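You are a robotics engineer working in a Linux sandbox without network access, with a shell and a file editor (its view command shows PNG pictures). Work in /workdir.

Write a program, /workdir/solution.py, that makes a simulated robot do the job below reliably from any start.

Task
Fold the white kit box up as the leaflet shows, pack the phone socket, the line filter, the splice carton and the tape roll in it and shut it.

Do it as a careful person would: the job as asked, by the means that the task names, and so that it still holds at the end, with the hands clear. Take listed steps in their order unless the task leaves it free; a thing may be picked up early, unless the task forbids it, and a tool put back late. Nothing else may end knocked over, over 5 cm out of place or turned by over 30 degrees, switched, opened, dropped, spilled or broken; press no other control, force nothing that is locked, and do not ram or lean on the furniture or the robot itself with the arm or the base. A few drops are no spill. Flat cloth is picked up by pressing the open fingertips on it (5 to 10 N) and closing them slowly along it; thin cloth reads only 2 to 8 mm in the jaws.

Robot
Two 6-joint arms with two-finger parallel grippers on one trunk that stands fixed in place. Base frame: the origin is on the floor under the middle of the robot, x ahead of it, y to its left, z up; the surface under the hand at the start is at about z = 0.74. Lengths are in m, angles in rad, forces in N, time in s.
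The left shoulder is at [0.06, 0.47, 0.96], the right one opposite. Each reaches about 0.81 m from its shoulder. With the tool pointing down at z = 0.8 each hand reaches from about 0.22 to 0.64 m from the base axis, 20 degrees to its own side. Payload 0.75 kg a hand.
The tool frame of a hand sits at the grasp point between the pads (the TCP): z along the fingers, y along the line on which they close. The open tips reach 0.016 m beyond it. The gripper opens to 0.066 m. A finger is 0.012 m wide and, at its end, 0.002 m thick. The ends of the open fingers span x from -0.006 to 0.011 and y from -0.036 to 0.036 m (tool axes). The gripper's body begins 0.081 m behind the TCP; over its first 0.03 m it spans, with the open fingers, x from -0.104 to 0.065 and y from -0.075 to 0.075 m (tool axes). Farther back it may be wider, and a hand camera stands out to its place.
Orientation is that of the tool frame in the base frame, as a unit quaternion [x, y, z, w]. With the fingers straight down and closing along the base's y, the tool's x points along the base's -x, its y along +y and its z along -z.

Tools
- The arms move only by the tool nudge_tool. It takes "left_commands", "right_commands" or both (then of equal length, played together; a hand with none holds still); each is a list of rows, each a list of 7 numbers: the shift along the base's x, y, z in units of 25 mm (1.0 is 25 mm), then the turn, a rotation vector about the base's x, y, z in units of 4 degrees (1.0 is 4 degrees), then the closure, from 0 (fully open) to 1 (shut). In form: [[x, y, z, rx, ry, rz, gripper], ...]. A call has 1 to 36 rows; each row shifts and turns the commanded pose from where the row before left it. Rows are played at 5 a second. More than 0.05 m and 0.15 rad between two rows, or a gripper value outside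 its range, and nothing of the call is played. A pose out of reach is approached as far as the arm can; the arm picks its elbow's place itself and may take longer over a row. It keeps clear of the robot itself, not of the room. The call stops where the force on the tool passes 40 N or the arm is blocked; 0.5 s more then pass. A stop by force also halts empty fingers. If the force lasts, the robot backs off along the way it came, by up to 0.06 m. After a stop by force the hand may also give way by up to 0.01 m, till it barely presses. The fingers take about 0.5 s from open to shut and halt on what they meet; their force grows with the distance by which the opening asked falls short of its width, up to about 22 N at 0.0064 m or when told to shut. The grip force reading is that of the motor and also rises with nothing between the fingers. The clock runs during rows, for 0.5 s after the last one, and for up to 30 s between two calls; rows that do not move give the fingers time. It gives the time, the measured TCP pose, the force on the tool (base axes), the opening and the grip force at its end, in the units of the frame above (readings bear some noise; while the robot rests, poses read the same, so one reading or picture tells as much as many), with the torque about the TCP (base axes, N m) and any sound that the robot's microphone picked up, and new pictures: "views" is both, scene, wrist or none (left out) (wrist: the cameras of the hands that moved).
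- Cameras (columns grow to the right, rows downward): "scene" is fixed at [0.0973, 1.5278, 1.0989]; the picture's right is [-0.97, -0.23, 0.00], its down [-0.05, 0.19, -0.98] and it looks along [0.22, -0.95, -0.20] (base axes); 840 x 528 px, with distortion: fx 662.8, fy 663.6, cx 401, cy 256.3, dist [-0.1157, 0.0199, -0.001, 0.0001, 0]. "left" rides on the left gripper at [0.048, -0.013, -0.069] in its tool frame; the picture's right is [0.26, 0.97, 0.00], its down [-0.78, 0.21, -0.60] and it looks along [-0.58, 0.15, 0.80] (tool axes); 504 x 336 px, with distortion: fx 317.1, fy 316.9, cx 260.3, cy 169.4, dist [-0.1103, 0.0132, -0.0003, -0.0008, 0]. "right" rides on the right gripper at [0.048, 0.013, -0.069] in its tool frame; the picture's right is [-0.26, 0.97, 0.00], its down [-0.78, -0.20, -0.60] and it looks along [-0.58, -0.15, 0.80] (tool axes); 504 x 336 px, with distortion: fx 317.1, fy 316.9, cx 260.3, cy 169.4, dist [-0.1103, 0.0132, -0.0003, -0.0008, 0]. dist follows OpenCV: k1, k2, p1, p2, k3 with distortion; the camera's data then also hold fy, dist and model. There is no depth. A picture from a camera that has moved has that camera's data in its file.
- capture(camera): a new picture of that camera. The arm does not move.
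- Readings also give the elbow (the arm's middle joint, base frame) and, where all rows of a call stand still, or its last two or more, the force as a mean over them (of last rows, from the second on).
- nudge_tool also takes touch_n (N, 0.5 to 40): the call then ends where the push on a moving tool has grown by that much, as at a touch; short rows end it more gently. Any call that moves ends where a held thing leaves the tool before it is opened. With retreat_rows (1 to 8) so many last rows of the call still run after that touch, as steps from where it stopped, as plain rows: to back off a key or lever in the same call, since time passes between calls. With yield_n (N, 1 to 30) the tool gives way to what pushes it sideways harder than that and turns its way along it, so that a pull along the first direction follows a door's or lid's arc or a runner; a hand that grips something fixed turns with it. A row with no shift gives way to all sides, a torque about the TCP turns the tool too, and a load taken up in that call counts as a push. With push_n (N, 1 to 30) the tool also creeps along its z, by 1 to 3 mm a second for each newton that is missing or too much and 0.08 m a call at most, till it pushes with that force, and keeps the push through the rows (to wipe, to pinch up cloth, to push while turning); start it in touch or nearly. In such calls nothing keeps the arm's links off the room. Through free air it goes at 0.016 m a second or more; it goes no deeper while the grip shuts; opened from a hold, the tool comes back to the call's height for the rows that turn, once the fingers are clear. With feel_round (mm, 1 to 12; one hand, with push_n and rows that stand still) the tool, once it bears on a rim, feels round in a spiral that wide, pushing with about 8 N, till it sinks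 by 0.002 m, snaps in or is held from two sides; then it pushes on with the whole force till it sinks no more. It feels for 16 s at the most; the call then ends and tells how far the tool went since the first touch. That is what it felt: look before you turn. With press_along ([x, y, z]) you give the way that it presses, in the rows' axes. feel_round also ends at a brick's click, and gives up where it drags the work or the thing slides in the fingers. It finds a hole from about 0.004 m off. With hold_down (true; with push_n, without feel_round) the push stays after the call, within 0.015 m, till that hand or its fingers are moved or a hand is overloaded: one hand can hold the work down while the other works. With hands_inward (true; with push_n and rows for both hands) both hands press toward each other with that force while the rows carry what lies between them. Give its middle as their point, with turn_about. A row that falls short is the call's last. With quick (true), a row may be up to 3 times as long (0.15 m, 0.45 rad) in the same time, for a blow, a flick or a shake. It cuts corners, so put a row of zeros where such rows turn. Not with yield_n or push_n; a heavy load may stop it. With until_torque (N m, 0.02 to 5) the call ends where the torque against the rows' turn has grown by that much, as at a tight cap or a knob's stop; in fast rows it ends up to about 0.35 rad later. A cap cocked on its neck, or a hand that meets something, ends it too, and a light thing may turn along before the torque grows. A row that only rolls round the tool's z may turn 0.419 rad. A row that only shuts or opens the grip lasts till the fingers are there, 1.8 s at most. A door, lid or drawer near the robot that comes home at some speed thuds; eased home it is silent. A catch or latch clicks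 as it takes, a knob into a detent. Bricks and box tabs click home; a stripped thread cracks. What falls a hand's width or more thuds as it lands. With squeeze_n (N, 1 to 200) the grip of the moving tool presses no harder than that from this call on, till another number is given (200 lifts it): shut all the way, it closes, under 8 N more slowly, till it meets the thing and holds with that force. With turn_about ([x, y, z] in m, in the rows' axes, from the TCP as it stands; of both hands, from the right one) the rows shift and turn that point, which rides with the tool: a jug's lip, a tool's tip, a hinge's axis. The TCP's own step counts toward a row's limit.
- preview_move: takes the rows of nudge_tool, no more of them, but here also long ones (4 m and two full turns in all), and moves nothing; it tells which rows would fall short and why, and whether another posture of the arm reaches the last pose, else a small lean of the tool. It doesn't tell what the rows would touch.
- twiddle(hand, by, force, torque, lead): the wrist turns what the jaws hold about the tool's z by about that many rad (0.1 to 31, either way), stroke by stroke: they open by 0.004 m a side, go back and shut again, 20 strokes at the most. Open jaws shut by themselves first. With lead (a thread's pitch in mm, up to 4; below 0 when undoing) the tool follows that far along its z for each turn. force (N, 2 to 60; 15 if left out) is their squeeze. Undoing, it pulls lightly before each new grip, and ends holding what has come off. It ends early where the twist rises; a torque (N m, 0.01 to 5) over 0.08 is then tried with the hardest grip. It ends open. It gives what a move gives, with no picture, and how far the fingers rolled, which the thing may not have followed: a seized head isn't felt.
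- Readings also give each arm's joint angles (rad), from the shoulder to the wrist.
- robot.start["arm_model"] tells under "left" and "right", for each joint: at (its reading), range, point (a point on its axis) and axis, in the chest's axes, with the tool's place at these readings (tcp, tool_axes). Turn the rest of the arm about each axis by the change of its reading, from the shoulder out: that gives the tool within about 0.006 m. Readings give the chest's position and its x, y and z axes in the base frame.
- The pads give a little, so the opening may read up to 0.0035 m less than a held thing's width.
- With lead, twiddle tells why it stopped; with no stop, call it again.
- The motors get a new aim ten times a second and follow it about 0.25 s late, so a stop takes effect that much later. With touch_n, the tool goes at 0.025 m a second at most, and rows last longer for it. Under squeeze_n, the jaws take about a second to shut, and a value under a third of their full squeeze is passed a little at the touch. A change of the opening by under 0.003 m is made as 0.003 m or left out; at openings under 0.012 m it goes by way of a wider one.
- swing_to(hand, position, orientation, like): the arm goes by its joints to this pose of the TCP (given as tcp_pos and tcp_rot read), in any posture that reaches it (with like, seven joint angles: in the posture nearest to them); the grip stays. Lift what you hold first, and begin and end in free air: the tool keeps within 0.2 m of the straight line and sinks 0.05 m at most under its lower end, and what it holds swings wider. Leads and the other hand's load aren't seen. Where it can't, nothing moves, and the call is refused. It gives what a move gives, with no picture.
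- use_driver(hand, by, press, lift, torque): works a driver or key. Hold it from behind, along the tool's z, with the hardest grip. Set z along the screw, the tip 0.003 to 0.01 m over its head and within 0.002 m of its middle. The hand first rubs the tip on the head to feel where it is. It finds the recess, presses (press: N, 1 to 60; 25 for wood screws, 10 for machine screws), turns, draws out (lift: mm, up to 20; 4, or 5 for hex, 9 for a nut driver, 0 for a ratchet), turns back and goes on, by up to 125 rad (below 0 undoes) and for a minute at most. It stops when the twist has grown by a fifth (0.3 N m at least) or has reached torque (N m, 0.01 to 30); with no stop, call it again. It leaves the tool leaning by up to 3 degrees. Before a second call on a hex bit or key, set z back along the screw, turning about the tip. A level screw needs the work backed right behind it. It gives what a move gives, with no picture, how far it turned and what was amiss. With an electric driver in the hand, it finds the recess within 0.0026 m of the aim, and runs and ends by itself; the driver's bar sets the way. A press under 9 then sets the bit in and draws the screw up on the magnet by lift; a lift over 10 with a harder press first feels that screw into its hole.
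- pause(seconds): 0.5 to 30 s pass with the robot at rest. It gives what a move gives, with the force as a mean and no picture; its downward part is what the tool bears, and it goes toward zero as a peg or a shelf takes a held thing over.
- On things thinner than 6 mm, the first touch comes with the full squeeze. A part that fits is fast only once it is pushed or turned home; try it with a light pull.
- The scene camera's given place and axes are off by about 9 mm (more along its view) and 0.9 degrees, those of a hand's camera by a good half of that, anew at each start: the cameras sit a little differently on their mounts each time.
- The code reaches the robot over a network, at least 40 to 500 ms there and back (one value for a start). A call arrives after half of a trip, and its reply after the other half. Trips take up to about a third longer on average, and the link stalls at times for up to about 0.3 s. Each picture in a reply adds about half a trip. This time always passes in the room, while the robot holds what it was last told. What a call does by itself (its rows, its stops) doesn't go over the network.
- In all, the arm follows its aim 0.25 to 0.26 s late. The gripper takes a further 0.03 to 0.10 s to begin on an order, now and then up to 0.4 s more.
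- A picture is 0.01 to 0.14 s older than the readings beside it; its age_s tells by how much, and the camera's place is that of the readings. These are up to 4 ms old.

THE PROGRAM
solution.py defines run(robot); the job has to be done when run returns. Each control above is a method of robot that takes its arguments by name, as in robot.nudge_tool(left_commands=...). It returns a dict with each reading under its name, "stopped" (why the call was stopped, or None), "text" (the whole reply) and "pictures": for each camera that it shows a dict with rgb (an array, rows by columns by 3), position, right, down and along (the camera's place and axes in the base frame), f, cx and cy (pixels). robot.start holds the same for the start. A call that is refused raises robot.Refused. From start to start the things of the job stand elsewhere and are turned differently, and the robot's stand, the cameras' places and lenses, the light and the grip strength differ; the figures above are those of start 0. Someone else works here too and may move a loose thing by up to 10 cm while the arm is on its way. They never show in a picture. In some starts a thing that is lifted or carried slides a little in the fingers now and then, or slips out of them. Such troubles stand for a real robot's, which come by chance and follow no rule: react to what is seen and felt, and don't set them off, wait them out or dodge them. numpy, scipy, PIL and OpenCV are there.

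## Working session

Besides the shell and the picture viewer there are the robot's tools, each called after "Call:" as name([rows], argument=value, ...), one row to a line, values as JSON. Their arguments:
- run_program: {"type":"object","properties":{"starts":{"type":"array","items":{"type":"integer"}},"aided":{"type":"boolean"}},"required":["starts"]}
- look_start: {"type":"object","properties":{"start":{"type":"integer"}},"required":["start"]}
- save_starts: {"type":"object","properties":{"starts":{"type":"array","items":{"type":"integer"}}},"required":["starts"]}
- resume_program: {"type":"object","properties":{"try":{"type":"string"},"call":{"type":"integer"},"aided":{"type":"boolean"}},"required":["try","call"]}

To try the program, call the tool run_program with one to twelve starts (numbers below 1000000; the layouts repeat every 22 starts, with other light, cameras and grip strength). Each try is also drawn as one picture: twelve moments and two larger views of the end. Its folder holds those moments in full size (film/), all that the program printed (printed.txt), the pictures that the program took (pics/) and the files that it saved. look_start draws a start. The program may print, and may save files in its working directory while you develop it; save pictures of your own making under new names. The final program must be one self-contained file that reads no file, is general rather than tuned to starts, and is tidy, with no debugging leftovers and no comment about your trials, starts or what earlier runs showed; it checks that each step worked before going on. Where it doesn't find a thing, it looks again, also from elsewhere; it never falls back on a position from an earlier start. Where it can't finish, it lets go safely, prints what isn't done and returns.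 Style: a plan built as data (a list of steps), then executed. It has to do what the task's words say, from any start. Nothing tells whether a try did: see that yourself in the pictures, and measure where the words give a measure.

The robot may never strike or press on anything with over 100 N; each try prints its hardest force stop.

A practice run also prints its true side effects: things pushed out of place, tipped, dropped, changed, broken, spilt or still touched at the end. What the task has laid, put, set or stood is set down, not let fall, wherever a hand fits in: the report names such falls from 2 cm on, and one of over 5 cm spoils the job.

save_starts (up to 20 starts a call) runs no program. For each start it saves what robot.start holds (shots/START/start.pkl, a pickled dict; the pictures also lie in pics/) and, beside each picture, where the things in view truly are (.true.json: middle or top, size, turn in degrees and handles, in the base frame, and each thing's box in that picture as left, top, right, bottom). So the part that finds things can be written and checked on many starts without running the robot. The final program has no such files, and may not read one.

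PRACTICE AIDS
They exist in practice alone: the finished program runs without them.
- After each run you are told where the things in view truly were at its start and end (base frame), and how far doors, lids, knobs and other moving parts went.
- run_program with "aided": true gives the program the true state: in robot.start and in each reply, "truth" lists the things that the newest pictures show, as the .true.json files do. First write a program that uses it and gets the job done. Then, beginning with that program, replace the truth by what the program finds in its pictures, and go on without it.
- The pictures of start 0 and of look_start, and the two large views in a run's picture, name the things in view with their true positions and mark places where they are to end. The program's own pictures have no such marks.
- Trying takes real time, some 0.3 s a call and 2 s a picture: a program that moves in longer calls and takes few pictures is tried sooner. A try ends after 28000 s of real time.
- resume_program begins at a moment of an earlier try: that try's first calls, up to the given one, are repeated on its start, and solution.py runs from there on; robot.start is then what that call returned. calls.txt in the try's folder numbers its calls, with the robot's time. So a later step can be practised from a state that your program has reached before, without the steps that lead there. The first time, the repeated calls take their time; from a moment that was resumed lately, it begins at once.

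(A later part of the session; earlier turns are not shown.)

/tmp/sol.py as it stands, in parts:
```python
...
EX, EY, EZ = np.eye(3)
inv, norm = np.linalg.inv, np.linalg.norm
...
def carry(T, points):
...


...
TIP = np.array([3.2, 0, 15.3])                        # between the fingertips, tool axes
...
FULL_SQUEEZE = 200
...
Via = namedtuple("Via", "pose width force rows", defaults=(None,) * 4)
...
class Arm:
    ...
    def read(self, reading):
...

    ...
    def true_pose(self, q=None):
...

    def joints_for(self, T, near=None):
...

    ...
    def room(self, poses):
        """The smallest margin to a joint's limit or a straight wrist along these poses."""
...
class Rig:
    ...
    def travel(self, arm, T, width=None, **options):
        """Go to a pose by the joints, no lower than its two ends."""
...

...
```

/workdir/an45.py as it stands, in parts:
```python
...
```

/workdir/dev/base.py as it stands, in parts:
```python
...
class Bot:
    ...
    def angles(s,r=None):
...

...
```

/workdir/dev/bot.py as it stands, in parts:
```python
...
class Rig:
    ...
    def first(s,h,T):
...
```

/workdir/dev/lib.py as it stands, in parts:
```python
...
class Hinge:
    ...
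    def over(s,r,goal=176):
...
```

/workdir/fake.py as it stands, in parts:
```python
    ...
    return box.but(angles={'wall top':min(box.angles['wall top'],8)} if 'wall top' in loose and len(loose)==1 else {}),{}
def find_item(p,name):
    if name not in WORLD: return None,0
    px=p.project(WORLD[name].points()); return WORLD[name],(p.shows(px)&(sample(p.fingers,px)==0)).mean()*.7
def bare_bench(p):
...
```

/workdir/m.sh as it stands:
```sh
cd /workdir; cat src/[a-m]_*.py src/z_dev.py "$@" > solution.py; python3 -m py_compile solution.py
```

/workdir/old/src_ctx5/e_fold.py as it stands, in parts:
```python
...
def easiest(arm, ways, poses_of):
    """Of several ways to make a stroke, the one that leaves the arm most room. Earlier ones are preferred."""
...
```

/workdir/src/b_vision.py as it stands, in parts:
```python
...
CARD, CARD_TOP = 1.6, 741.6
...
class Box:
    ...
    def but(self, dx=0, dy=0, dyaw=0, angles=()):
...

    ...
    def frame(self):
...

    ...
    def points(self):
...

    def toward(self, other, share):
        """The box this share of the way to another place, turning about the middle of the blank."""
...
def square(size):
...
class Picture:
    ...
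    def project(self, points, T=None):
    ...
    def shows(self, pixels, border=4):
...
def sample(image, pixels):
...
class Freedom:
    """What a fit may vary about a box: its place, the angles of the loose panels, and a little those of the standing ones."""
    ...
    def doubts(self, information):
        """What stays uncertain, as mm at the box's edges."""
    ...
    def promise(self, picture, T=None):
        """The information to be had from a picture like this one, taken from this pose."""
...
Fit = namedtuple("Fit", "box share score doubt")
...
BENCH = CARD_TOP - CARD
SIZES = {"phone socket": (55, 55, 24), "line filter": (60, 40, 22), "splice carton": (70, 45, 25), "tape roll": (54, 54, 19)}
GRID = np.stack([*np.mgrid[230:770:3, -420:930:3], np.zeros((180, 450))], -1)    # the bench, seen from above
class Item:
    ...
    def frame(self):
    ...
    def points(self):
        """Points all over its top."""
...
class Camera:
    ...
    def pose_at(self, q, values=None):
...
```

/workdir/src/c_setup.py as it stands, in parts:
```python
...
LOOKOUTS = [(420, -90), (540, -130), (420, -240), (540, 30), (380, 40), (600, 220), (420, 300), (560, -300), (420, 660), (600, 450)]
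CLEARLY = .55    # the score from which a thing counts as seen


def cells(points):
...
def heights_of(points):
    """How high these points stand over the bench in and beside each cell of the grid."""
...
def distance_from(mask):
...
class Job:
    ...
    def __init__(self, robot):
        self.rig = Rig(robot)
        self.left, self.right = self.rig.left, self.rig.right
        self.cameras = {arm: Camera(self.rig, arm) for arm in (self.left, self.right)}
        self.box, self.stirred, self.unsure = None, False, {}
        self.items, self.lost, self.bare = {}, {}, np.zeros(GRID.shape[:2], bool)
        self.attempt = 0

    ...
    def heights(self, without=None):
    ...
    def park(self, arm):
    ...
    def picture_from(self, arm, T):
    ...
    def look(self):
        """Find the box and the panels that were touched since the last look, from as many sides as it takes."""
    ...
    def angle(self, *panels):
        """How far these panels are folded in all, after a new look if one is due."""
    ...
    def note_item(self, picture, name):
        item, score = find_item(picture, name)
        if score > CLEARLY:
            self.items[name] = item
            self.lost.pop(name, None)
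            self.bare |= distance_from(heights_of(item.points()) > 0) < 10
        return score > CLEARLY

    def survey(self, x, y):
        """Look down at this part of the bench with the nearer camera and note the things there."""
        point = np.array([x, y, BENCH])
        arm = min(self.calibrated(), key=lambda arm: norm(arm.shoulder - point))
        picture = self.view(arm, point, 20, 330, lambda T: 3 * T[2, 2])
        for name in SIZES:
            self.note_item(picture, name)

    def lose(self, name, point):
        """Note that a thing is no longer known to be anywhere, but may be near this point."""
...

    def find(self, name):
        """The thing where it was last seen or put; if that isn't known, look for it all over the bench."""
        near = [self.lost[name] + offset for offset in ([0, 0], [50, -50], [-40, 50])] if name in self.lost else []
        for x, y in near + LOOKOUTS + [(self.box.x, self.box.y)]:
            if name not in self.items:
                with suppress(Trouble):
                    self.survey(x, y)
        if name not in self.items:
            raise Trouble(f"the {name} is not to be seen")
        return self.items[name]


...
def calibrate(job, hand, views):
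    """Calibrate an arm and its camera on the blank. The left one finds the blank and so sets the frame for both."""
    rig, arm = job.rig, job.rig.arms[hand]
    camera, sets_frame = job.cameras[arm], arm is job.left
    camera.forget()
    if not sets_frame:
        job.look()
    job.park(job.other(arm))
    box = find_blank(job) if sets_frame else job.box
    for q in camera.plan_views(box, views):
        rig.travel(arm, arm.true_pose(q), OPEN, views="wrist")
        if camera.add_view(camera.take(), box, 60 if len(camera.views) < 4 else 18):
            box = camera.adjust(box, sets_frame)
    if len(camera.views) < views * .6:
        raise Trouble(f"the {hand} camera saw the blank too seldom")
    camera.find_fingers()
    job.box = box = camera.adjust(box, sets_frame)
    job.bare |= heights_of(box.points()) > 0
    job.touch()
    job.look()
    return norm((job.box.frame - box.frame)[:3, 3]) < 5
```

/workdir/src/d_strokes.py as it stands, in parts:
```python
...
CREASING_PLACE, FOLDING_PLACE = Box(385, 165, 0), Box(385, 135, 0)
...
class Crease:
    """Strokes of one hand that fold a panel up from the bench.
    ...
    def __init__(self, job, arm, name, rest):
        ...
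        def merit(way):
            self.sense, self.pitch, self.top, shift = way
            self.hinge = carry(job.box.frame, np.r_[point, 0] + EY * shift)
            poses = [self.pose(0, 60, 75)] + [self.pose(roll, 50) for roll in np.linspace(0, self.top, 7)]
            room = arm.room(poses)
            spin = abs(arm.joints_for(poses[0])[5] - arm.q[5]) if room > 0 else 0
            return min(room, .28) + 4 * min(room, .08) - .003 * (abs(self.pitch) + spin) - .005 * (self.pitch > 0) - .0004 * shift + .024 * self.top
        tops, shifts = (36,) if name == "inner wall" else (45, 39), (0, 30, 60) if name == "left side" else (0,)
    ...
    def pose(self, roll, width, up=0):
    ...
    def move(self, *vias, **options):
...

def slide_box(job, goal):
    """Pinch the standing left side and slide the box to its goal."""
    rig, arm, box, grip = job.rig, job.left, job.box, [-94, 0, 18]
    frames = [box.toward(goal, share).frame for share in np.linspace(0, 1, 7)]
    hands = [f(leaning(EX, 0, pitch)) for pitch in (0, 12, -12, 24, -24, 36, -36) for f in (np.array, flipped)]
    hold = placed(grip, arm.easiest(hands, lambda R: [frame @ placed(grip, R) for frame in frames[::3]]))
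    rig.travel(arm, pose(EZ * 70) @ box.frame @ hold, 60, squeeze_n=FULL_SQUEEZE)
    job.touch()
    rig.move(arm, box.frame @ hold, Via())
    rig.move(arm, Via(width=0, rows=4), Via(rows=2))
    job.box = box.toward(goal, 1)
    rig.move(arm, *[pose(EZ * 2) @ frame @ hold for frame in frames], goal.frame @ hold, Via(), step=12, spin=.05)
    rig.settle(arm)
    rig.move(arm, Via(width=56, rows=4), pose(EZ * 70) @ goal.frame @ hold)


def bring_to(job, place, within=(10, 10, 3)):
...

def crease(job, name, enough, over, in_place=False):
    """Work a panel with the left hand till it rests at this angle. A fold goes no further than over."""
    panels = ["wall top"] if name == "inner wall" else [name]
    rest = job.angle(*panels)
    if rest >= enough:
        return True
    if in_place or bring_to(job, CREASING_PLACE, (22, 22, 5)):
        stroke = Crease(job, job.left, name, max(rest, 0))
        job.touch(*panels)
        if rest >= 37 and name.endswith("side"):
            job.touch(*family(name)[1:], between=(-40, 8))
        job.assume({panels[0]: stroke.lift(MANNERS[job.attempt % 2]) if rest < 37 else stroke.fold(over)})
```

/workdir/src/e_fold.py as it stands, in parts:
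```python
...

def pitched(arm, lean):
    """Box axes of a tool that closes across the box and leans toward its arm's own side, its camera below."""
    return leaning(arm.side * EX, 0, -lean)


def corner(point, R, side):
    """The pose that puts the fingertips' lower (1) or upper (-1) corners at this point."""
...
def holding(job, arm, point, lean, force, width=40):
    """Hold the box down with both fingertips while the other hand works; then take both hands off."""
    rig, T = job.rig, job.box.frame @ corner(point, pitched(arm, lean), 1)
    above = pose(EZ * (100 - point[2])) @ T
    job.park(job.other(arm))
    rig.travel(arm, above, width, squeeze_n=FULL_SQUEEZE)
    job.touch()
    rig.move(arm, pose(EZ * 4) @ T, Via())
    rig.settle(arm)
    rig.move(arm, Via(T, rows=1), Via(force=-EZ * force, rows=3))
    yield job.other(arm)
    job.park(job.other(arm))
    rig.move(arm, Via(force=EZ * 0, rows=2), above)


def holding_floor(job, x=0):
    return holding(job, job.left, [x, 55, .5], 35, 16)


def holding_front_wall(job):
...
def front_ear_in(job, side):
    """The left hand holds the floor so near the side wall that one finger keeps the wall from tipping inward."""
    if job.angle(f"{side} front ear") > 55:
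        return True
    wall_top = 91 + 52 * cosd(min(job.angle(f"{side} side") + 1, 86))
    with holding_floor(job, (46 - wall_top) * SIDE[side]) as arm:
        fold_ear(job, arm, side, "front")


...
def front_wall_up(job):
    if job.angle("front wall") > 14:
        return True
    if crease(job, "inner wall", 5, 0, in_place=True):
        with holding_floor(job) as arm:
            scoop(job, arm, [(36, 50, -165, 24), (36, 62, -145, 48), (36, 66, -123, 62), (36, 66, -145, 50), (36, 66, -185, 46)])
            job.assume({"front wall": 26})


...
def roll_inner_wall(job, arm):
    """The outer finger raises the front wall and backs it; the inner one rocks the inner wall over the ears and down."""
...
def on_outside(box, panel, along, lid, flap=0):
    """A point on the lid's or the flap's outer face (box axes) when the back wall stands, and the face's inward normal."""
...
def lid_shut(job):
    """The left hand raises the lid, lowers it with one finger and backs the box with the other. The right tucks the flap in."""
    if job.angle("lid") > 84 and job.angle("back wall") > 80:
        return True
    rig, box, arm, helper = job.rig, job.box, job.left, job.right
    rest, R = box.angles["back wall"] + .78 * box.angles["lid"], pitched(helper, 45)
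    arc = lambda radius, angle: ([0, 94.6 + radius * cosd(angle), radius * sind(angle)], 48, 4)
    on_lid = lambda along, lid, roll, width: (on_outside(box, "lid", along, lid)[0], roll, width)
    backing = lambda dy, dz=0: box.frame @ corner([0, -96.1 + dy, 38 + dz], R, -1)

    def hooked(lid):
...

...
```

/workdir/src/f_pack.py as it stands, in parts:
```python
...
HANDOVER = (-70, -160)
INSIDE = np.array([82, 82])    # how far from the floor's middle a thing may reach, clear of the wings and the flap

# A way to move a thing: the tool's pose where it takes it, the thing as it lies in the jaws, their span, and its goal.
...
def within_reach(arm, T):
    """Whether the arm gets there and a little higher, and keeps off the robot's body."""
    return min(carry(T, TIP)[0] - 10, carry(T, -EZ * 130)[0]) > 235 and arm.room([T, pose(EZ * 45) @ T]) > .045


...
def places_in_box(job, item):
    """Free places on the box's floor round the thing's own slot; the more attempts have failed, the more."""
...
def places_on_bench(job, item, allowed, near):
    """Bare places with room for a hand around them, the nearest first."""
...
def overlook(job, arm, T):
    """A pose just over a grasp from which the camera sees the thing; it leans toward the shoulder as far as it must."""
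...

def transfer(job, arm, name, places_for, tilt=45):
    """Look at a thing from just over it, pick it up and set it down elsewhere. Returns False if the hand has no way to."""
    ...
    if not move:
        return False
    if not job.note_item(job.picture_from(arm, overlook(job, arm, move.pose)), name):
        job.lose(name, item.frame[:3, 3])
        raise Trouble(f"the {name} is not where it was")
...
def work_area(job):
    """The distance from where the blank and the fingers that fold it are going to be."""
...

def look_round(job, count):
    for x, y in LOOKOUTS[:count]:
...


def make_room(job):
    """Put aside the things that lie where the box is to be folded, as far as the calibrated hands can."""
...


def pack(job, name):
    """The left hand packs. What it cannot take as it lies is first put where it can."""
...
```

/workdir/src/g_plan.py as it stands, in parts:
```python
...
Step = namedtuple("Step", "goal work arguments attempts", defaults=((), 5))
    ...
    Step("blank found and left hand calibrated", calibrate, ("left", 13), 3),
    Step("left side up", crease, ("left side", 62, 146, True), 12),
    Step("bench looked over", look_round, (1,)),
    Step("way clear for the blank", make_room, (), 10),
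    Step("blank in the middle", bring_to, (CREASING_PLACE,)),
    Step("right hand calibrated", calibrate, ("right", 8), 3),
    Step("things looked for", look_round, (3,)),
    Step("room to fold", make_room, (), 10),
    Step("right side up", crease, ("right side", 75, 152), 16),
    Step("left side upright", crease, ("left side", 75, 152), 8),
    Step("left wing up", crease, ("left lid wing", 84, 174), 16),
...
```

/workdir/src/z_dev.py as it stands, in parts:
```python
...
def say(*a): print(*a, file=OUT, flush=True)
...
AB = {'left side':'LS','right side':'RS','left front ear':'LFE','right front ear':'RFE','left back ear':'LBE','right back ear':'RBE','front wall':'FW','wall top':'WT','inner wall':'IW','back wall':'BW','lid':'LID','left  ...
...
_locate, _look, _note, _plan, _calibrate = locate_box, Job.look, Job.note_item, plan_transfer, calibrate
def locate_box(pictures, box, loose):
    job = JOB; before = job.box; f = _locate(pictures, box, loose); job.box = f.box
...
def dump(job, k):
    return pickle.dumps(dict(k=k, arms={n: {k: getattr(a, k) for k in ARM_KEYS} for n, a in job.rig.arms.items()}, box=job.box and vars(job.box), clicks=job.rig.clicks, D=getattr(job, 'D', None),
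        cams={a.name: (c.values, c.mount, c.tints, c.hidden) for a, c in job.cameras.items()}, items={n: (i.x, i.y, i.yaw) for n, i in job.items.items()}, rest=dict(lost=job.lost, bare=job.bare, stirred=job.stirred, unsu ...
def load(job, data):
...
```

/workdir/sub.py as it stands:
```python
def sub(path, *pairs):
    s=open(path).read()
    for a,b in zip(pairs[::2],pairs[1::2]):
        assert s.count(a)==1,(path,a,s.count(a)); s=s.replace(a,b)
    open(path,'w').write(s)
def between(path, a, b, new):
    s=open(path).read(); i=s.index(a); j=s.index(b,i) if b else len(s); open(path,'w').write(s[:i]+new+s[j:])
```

View /workdir/v/a.png

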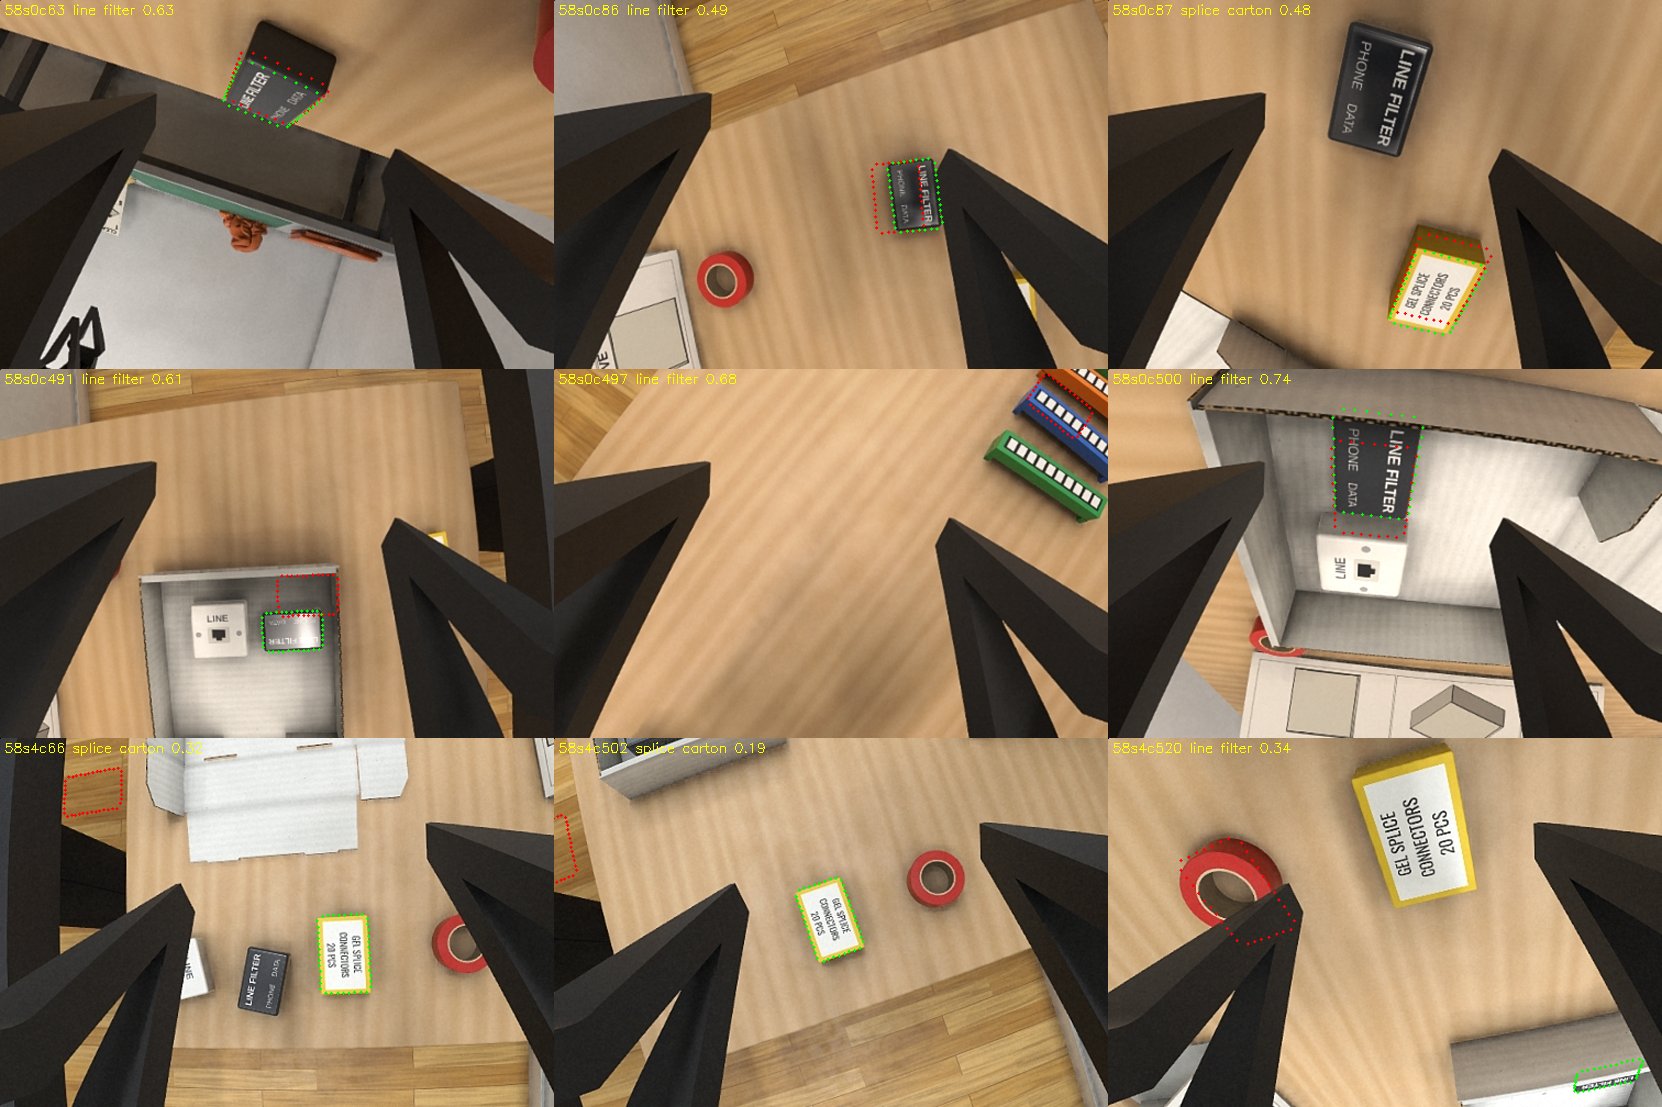

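```bash
cd /workdir && python3 - <<'E'
from sub import *
between('src/b_vision.py','    if name == "line filter":\n        return np.float32(np.clip((.85','def likely_places','''    if name == "line filter":
        return np.float32(np.clip((.62 - red / picture.level) / .25, 0, 1))
    likeness = (red / green - 1.65) / .6 if name == "tape roll" else (.8 - blue / red / picture.bench_tint) / .25 * (green > .62 * red)
    return np.float32(np.clip(likeness, 0, 1) * (red > 25))


''')
between('src/b_vision.py','    if name == "phone socket":\n        white','    tops =','''    white = blurred(picture.card * (picture.blue > .6 * picture.level), 13)
    if name == "phone socket":
        spots = (1 - blurred(np.float32(picture.blue > .72 * cv2.dilate(picture.blue, square(25))), 4)) * (white - .45) * 3 * seen
    elif name == "splice carton":
        spots = blurred(colour, 22) * white * 2
    else:
        spots = blurred(colour, 17) - blurred(colour, 40)
''')
E
OMP_NUM_THREADS=1 python3 an45.py '058*'
```

```text
phone socket 16 true [0.65 0.86 0.96] false top [('58s14c561', 0.65, 80), ('58s0c69', 0.47, 553), ('58s0c119', 0.46, 614), ('58s4c487', 0.45, 249)] missed [('58s4c520', 0.43), ('58s14c561', 0.65)]
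line filter 32 true [0.45 0.59 0.82] false top [('58s0c500', 0.69, 15), ('58s0c80', 0.54, 7), ('58s3c81', 0.53, 9), ('58s3c69', 0.53, 7)] missed [('58s0c63', 0.43), ('58s0c80', 0.54), ('58s0c491', 0.45), ('58s0c499', 0.4), ('58s0c500', 0.69), ('58s4c520', 0.2), ('58s0c414', 0.45), ('58s14c561', 0.46), ('58s3c69', 0.53), ('58s3c81', 0.53), ('58s4c176', 0.5), ('58s4c455', 0.33)]
splice carton 34 true [0.37 0.59 0.82] false top [('58s3c81', 0.45, 7), ('58s14c171', 0.41, 61), ('58s0c495', 0.32, 481), ('58s14c349', 0.24, 571)] missed [('58s0c158', 0.0), ('58s14c171', 0.41), ('58s14c236', 0.37), ('58s14c561', 0.0), ('58s3c69', 0.48), ('58s3c81', 0.45), ('58s4c455', 0.44)]
tape roll 38 true [0.24 0.58 0.78] false top [('58s14c236', 0.16, 56), ('58s14c171', 0.15, 54), ('58s0c224', 0.1, 49), ('58s14c430', 0.09, 52)] missed [('58s0c500', 0.44), ('58s14c171', 0.15), ('58s14c561', 0.0), ('58s3c69', 0.42), ('58s3c81', 0.32), ('58s4c214', 0.24)]
```

```bash
cd /workdir && python3 - <<'E'
from sub import *
sub('src/c_setup.py',
"        item, score = find_item(picture, name)\n","        item, score = find_item(picture, name, self.items.get(name))\n",
'''        for name in SIZES:
            self.note_item(picture, name)
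''','''        for name in SIZES.keys() - self.items.keys():
            self.note_item(picture, name)
        pixels = picture.project(GRID + EZ * BENCH)
        self.searched |= distance_from(~picture.shows(pixels) | (sample(picture.fingers, pixels) > 0)) > 30
''',
"        self.items, self.lost, self.bare = {}, {}, np.zeros(GRID.shape[:2], bool)\n","        self.items, self.lost = {}, {}\n        self.bare, self.searched = np.zeros((2, *GRID.shape[:2]), bool)\n",
"    job.bare |= heights_of(box.points()) > 0\n","""    for picture, _, _ in camera.views:
        picture.pose = camera.pose_at(picture.q)
        job.bare |= bare_bench(picture)
    job.bare |= heights_of(box.points()) > 0
""",
"    def find(self, name):",'''    def packed(self, name):
        return name in self.items and (np.abs(carry(inv(self.box.frame), self.items[name].points())[:, :2]) < INSIDE + 4).all()

    def find(self, name):''',
"CLEARLY = .55    # the score from which a thing counts as seen\n","CLEARLY = .55    # the score from which a thing counts as seen\nINSIDE = 82      # how far from the floor's middle a thing may reach, clear of the wings and the flap\n")
s=open('src/c_setup.py').read().replace("for name in SIZES.keys() - self.items.keys():","for name in [name for name in SIZES if name not in self.items]:"); open('src/c_setup.py','w').write(s)
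sub('src/f_pack.py',
"INSIDE = np.array([82, 82])    # how far from the floor's middle a thing may reach, clear of the wings and the flap\n","",
"    return min(carry(T, TIP)[0] - 10, carry(T, -EZ * 130)[0]) > 235 and arm.room","    return carry(T, [TIP, -EZ * 130])[:, 0].min() - 33 * abs(T[0, 1]) > 212 and arm.room",
'''    if not job.note_item(job.picture_from(arm, overlook(job, arm, move.pose)), name):
''','''    picture = job.picture_from(arm, overlook(job, arm, move.pose))
    for other in neighbours(job, item):
        job.note_item(picture, other)
    if not job.note_item(picture, name):
''',
"def transfer(job, arm, name",'''def neighbours(job, item):
    """The other things on the bench that lie near this one, the nearest first."""
    distances = {name: np.hypot(other.x - item.x, other.y - item.y) for name, other in job.items.items()}
    return sorted((name for name in distances if 0 < distances[name] < 130 and not job.packed(name)), key=distances.get)


def transfer(job, arm, name''')
between('src/f_pack.py','def look_round','def make_room','''def look_round(job):
    """Look at what is still unknown of the work area, till no part of it could hide a thing."""
    for _ in range(6):
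        depth = distance_from(job.bare | job.searched | (job.heights() > 0) | (work_area(job) > 35))
        if depth.max() > 15 and len(job.items) < len(SIZES):
            point = GRID[np.unravel_index(depth.argmax(), depth.shape)]
            job.searched |= norm(GRID - point, axis=2) < 25
            with suppress(Trouble):
                job.survey(*point[:2])


''')
sub('src/f_pack.py','''    job.look()
    for name in list(job.lost):
        job.find(name)
''','''    job.look()
    look_round(job)
    for name in list(job.lost):
        job.find(name)
''')
between('src/f_pack.py','def pack(job',None,'''def all_found(job):
    return all(job.find(name) for name in SIZES)


def pack(job, name):
    """The left hand packs. What it cannot take as it lies is first put where it can, or is freed of its neighbours."""
    job.look()
    item = job.find(name)
    if job.packed(name):
        return True
    if not transfer(job, job.left, name, lambda thing: places_in_box(job, thing), 24):
        handy = (norm(GRID[..., :2] - job.left.shoulder[:2], axis=2) < 575) & (norm(GRID[..., :2] - [item.x, item.y], axis=2) > 25)
        point = carry(job.box.frame, [*HANDOVER, 0])[:2]
        for other, arm in product([name] + neighbours(job, item), (job.right, job.left)):
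            if other in job.items and transfer(job, arm, other, lambda thing: places_on_bench(job, thing, handy, point)):
                return False
        job.lose(name, item.frame[:3, 3])
''')
sub('src/d_strokes.py',
'''            room = arm.room(poses)
            spin = abs(arm.joints_for(poses[0])[5] - arm.q[5]) if room > 0 else 0
''','''            room = self.room = arm.room(poses)
            spin = abs(arm.joints_for(poses[0])[5] - arm.q[5]) if room > 0 else 0
''',
'''        stroke = Crease(job, job.left, name, max(rest, 0))
''','''        stroke = Crease(job, job.left, name, max(rest, 0))
        if in_place and stroke.room < .2 - .02 * job.attempt:
            return drag_nearer(job)
''')
# the holder moves to the strokes' section
s=open('src/e_fold.py').read(); a=s.index('def pitched('); b=s.index('def holding_floor'); block=s[a:b]; open('src/e_fold.py','w').write(s[:a]+s[b:])
sub('src/d_strokes.py','def slide_box(',block+'''def drag_nearer(job):
    """Press the fingertips on the blank's floor and draw it a little toward the creasing place."""
    arm, point = job.left, [-40, 70, .5]
    goal = job.box.toward(CREASING_PLACE, 1)
    way = carry(goal.frame, point) - carry(job.box.frame, point)
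    shift = way * min(1, 60 / (norm(way) + 1))
    lean = arm.easiest((10, 25, 35, 0), lambda lean: [job.box.frame @ corner(point, pitched(arm, lean), 1)])
    with holding(job, arm, point, lean, 11):
        job.rig.move(arm, Via(force=shift / 15 - EZ * 11, rows=1), pose(shift) @ arm.true_pose(arm.aim), Via(rows=2), step=12)
        job.box = job.box.but(*shift[:2] * .85)


def slide_box(''',
"    rig.move(arm, Via(force=EZ * 0, rows=2), above)\n","    rig.move(arm, Via(force=EZ * 0, rows=2), pose(EZ * (100 - point[2])) @ arm.true_pose(arm.aim))\n",
'''    above = pose(EZ * (100 - point[2])) @ T
    job.park(job.other(arm))
    rig.travel(arm, above, width, squeeze_n=FULL_SQUEEZE)
''','''    up = pose(EZ * (100 - point[2]))
    job.park(job.other(arm))
    rig.travel(arm, up @ T, width, squeeze_n=FULL_SQUEEZE)
''')
sub('src/d_strokes.py',"pose(EZ * (100 - point[2])) @ arm.true_pose(arm.aim))","up @ arm.true_pose(arm.aim))")
sub('src/e_fold.py',
"def holding_floor(",'''def in_reach(job):
    """Whether the box lies where both hands reach it; if not, it is slid back there."""
    return bring_to(job, FOLDING_PLACE, (22, 22, 7))


def holding_floor(''',
'''    wall_top = 91 + 52''','''    if not in_reach(job):
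        return False
    wall_top = 91 + 52''',
'''        return True
    with holding_front_wall(job) as arm:
        for side in sides:''','''        return True
    if not in_reach(job):
        return False
    with holding_front_wall(job) as arm:
        for side in sides:''',
'''    if crease(job, "inner wall", 5, 0, in_place=True):''','''    if in_reach(job) and crease(job, "inner wall", 5, 0, FOLDING_PLACE):''',
'''        return True
    with holding(job, job.left, [0, -106''','''        return True
    if not in_reach(job):
        return False
    with holding(job, job.left, [0, -106''',
'''    job.look()
    with holding_floor(job) as arm:
        roll_inner_wall(job, arm)
''','''    if in_reach(job):
        with holding_floor(job) as arm:
            roll_inner_wall(job, arm)
''',
'''        return True
    rig, box = job.rig, job.box
    with holding_front_wall''','''        return True
    if not in_reach(job):
        return False
    rig, box = job.rig, job.box
    with holding_front_wall''',
'''    if job.angle("lid") > 84 and job.angle("back wall") > 80:
        return True
''','''    if job.angle("back wall") > 70 and on_outside(job.box, "lid flap", 0, job.angle("lid"), wall=job.angle("back wall"))[0][2] < 60:
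        return True
    if not in_reach(job):
        return False
''',
'''rest, R = box.angles["back wall"] + .78 * box.angles["lid"], pitched''','''rest, R = min(box.angles["back wall"] + .78 * box.angles["lid"], 70), pitched''')
sub('src/e_fold.py','''    if job.angle("back wall") > 70 and on_outside(job.box, "lid flap", 0, job.angle("lid"), wall=job.angle("back wall"))[0][2] < 60:
''','''    if job.angle("back wall", "lid") > 150 and job.box.points()[:, 2].max() < CARD_TOP + 59:
''')
sub('src/d_strokes.py','''def crease(job, name, enough, over, in_place=False):
    """Work a panel with the left hand till it rests at this angle. A fold goes no further than over."""''','''def crease(job, name, enough, over, place=CREASING_PLACE):
    """Work a panel with the left hand till it rests at this angle, at this place or wherever the blank lies. A fold goes no further than over."""''',
"    if in_place or bring_to(job, CREASING_PLACE, (22, 22, 5)):","    if not place or bring_to(job, place, (22, 22, 7)):","if in_place and stroke.room","if not place and stroke.room")
between('src/g_plan.py','    Step("left side up"','    Step("right side up"','''    Step("way clear for the blank", make_room, (), 10),
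    Step("left side up", crease, ("left side", 62, 146, None), 14),
    Step("blank in the middle", bring_to, (CREASING_PLACE,)),
    Step("right hand calibrated", calibrate, ("right", 8), 3),
    Step("things found", all_found, (), 2),
    Step("room to fold", make_room, (), 10),
''')
sub('src/z_dev.py',"bare=job.bare,","bare=job.bare, searched=job.searched,")
sub('fake.py',"def find_item(p,name):","def find_item(p,name,known=None):")
between('fake.py','def locate_box(','def find_item','''def locate_box(pictures,box,loose):
    free=Freedom(box,loose); d=free.doubts(sum(free.promise(p) for p in pictures)).max()
    say(f'  d{d:.1f}' + '+' * (len(pictures) - 1), *[AB[n] for n in loose]) if d>1.1 or len(pictures)>1 else 0
    return Fit(box.but(angles={'wall top':min(box.angles['wall top'],8)} if 'wall top' in loose and len(loose)==1 else {}),1,1,d)
''')
E
sh m.sh; cat fall.sh; export OMP_NUM_THREADS=1; (python3 fake.py 0 > /tmp/fake0.txt 2>&1 &  python3 fake.py 3 > /tmp/fake3.txt 2>&1; wait); for s in 0 3; do sed -e 's/^  *//; s/  */ /g' /tmp/fake$s.txt | awk '/^#/{printf "\n%s: ", $0; next}{printf "%s | ", $0}END{print ""}' | cut -c1-700 | grep -v ': $'; done
```

```text
cp /workdir/solution.py /tmp/sol.py; export SOL=/tmp/sol.py OMP_NUM_THREADS=1 OPENBLAS_NUM_THREADS=1
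echo ${@:-$(seq 0 21)} | tr ' ' '\n' | xargs -P 2 -I{} sh -c 'python3 /workdir/fake.py {} > /tmp/fake{}.txt 2>&1'

# 0 blank found and left hand calibrated c0 t0: Traceback (most recent call last): | File "/workdir/solution.py", line 2040, in run | try: _run(L) | ~~~~^^^ | File "/workdir/solution.py", line 1915, in run | while steps and reach(job, steps[0]): | ~~~~~^^^^^^^^^^^^^^^ | File "/workdir/solution.py", line 1904, in reach | if step.work(job, *step.arguments): | ~~~~~~~~~^^^^^^^^^^^^^^^^^^^^^^ | File "/workdir/solution.py", line 2020, in work | try: r = step.work(job, *a) | ~~~~~~~~~^^^^^^^^^ | File "/workdir/solution.py", line 1195, in calibrate | for picture, _, _ in camera.views: | ^^^^^^^^^^^^^ | TypeError: cannot unpack non-iterable int object |  | real 1 sim 54.800000000000004 | |  | 

# 0 blank found and left hand calibrated c0 t0: Traceback (most recent call last): | File "/workdir/solution.py", line 2040, in run | try: _run(L) | ~~~~^^^ | File "/workdir/solution.py", line 1915, in run | while steps and reach(job, steps[0]): | ~~~~~^^^^^^^^^^^^^^^ | File "/workdir/solution.py", line 1904, in reach | if step.work(job, *step.arguments): | ~~~~~~~~~^^^^^^^^^^^^^^^^^^^^^^ | File "/workdir/solution.py", line 2020, in work | try: r = step.work(job, *a) | ~~~~~~~~~^^^^^^^^^ | File "/workdir/solution.py", line 1195, in calibrate | for picture, _, _ in camera.views: | ^^^^^^^^^^^^^ | TypeError: cannot unpack non-iterable int object |  | real 1 sim 58.6 | |  | 
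```

```bash
cd /workdir; ls; wc -l src/*.py; cat m.sh; cat fall.sh; cat o.sh
```

```text
__pycache__
an1.py
an10.py
an11.py
an12.py
an13.py
an14.py
an15.py
an16.py
an2.py
an20.py
an21.py
an22.py
an23.py
an24.py
an25.py
an26.py
an27.py
an28.py
an29.py
an3.py
an30.py
an31.py
an32.py
an33.py
an4.py
an40.py
an41.py
an42.py
an43.py
an44.py
an45.py
an46.py
an5.py
an6.py
an7.py
an8.py
an9.py
b.sh
cal.py
dev
ds.py
fake.py
fall.sh
fit1.pkl
fit_005_start14.pkl
fit_005_start20.pkl
geo.py
last.sh
last2.sh
lay.py
m.sh
mont.py
o.sh
old
pics
replay.py
rp.py
runs
shots
solution.py
src
start0
sub.py
t1.py
t2.py
v
vis0.py
vis1.py
   368 src/a_motion.py
   630 src/b_vision.py
   203 src/c_setup.py
   209 src/d_strokes.py
   245 src/e_fold.py
   210 src/f_pack.py
    53 src/g_plan.py
     6 src/x1.py
    11 src/x2.py
    17 src/x3.py
    48 src/x4.py
    62 src/x5.py
    12 src/x6.py
    81 src/x7.py
    77 src/x8.py
    11 src/x9.py
   125 src/z_dev.py
  2368 total
cd /workdir; cat src/[a-m]_*.py src/z_dev.py "$@" > solution.py; python3 -m py_compile solution.py
cp /workdir/solution.py /tmp/sol.py; export SOL=/tmp/sol.py OMP_NUM_THREADS=1 OPENBLAS_NUM_THREADS=1
echo ${@:-$(seq 0 21)} | tr ' ' '\n' | xargs -P 2 -I{} sh -c 'python3 /workdir/fake.py {} > /tmp/fake{}.txt 2>&1'
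# compact out.txt: sh o.sh RUN_GLOB [grep -v pattern] [width]
for d in runs/$1*; do echo "== $d"; grep -v "${2:-^zzz}" $d/out.txt | sed -e 's/^  *//; s/  */ /g; s/^look //; s/stopped in row/stop/; s/the held thing left.*/held/' | cut -c1-${3:-110} | awk '/^#/{printf "\n%s: ", $0; next}{printf "%s | ", $0}END{print ""}'; done; date +%T
```

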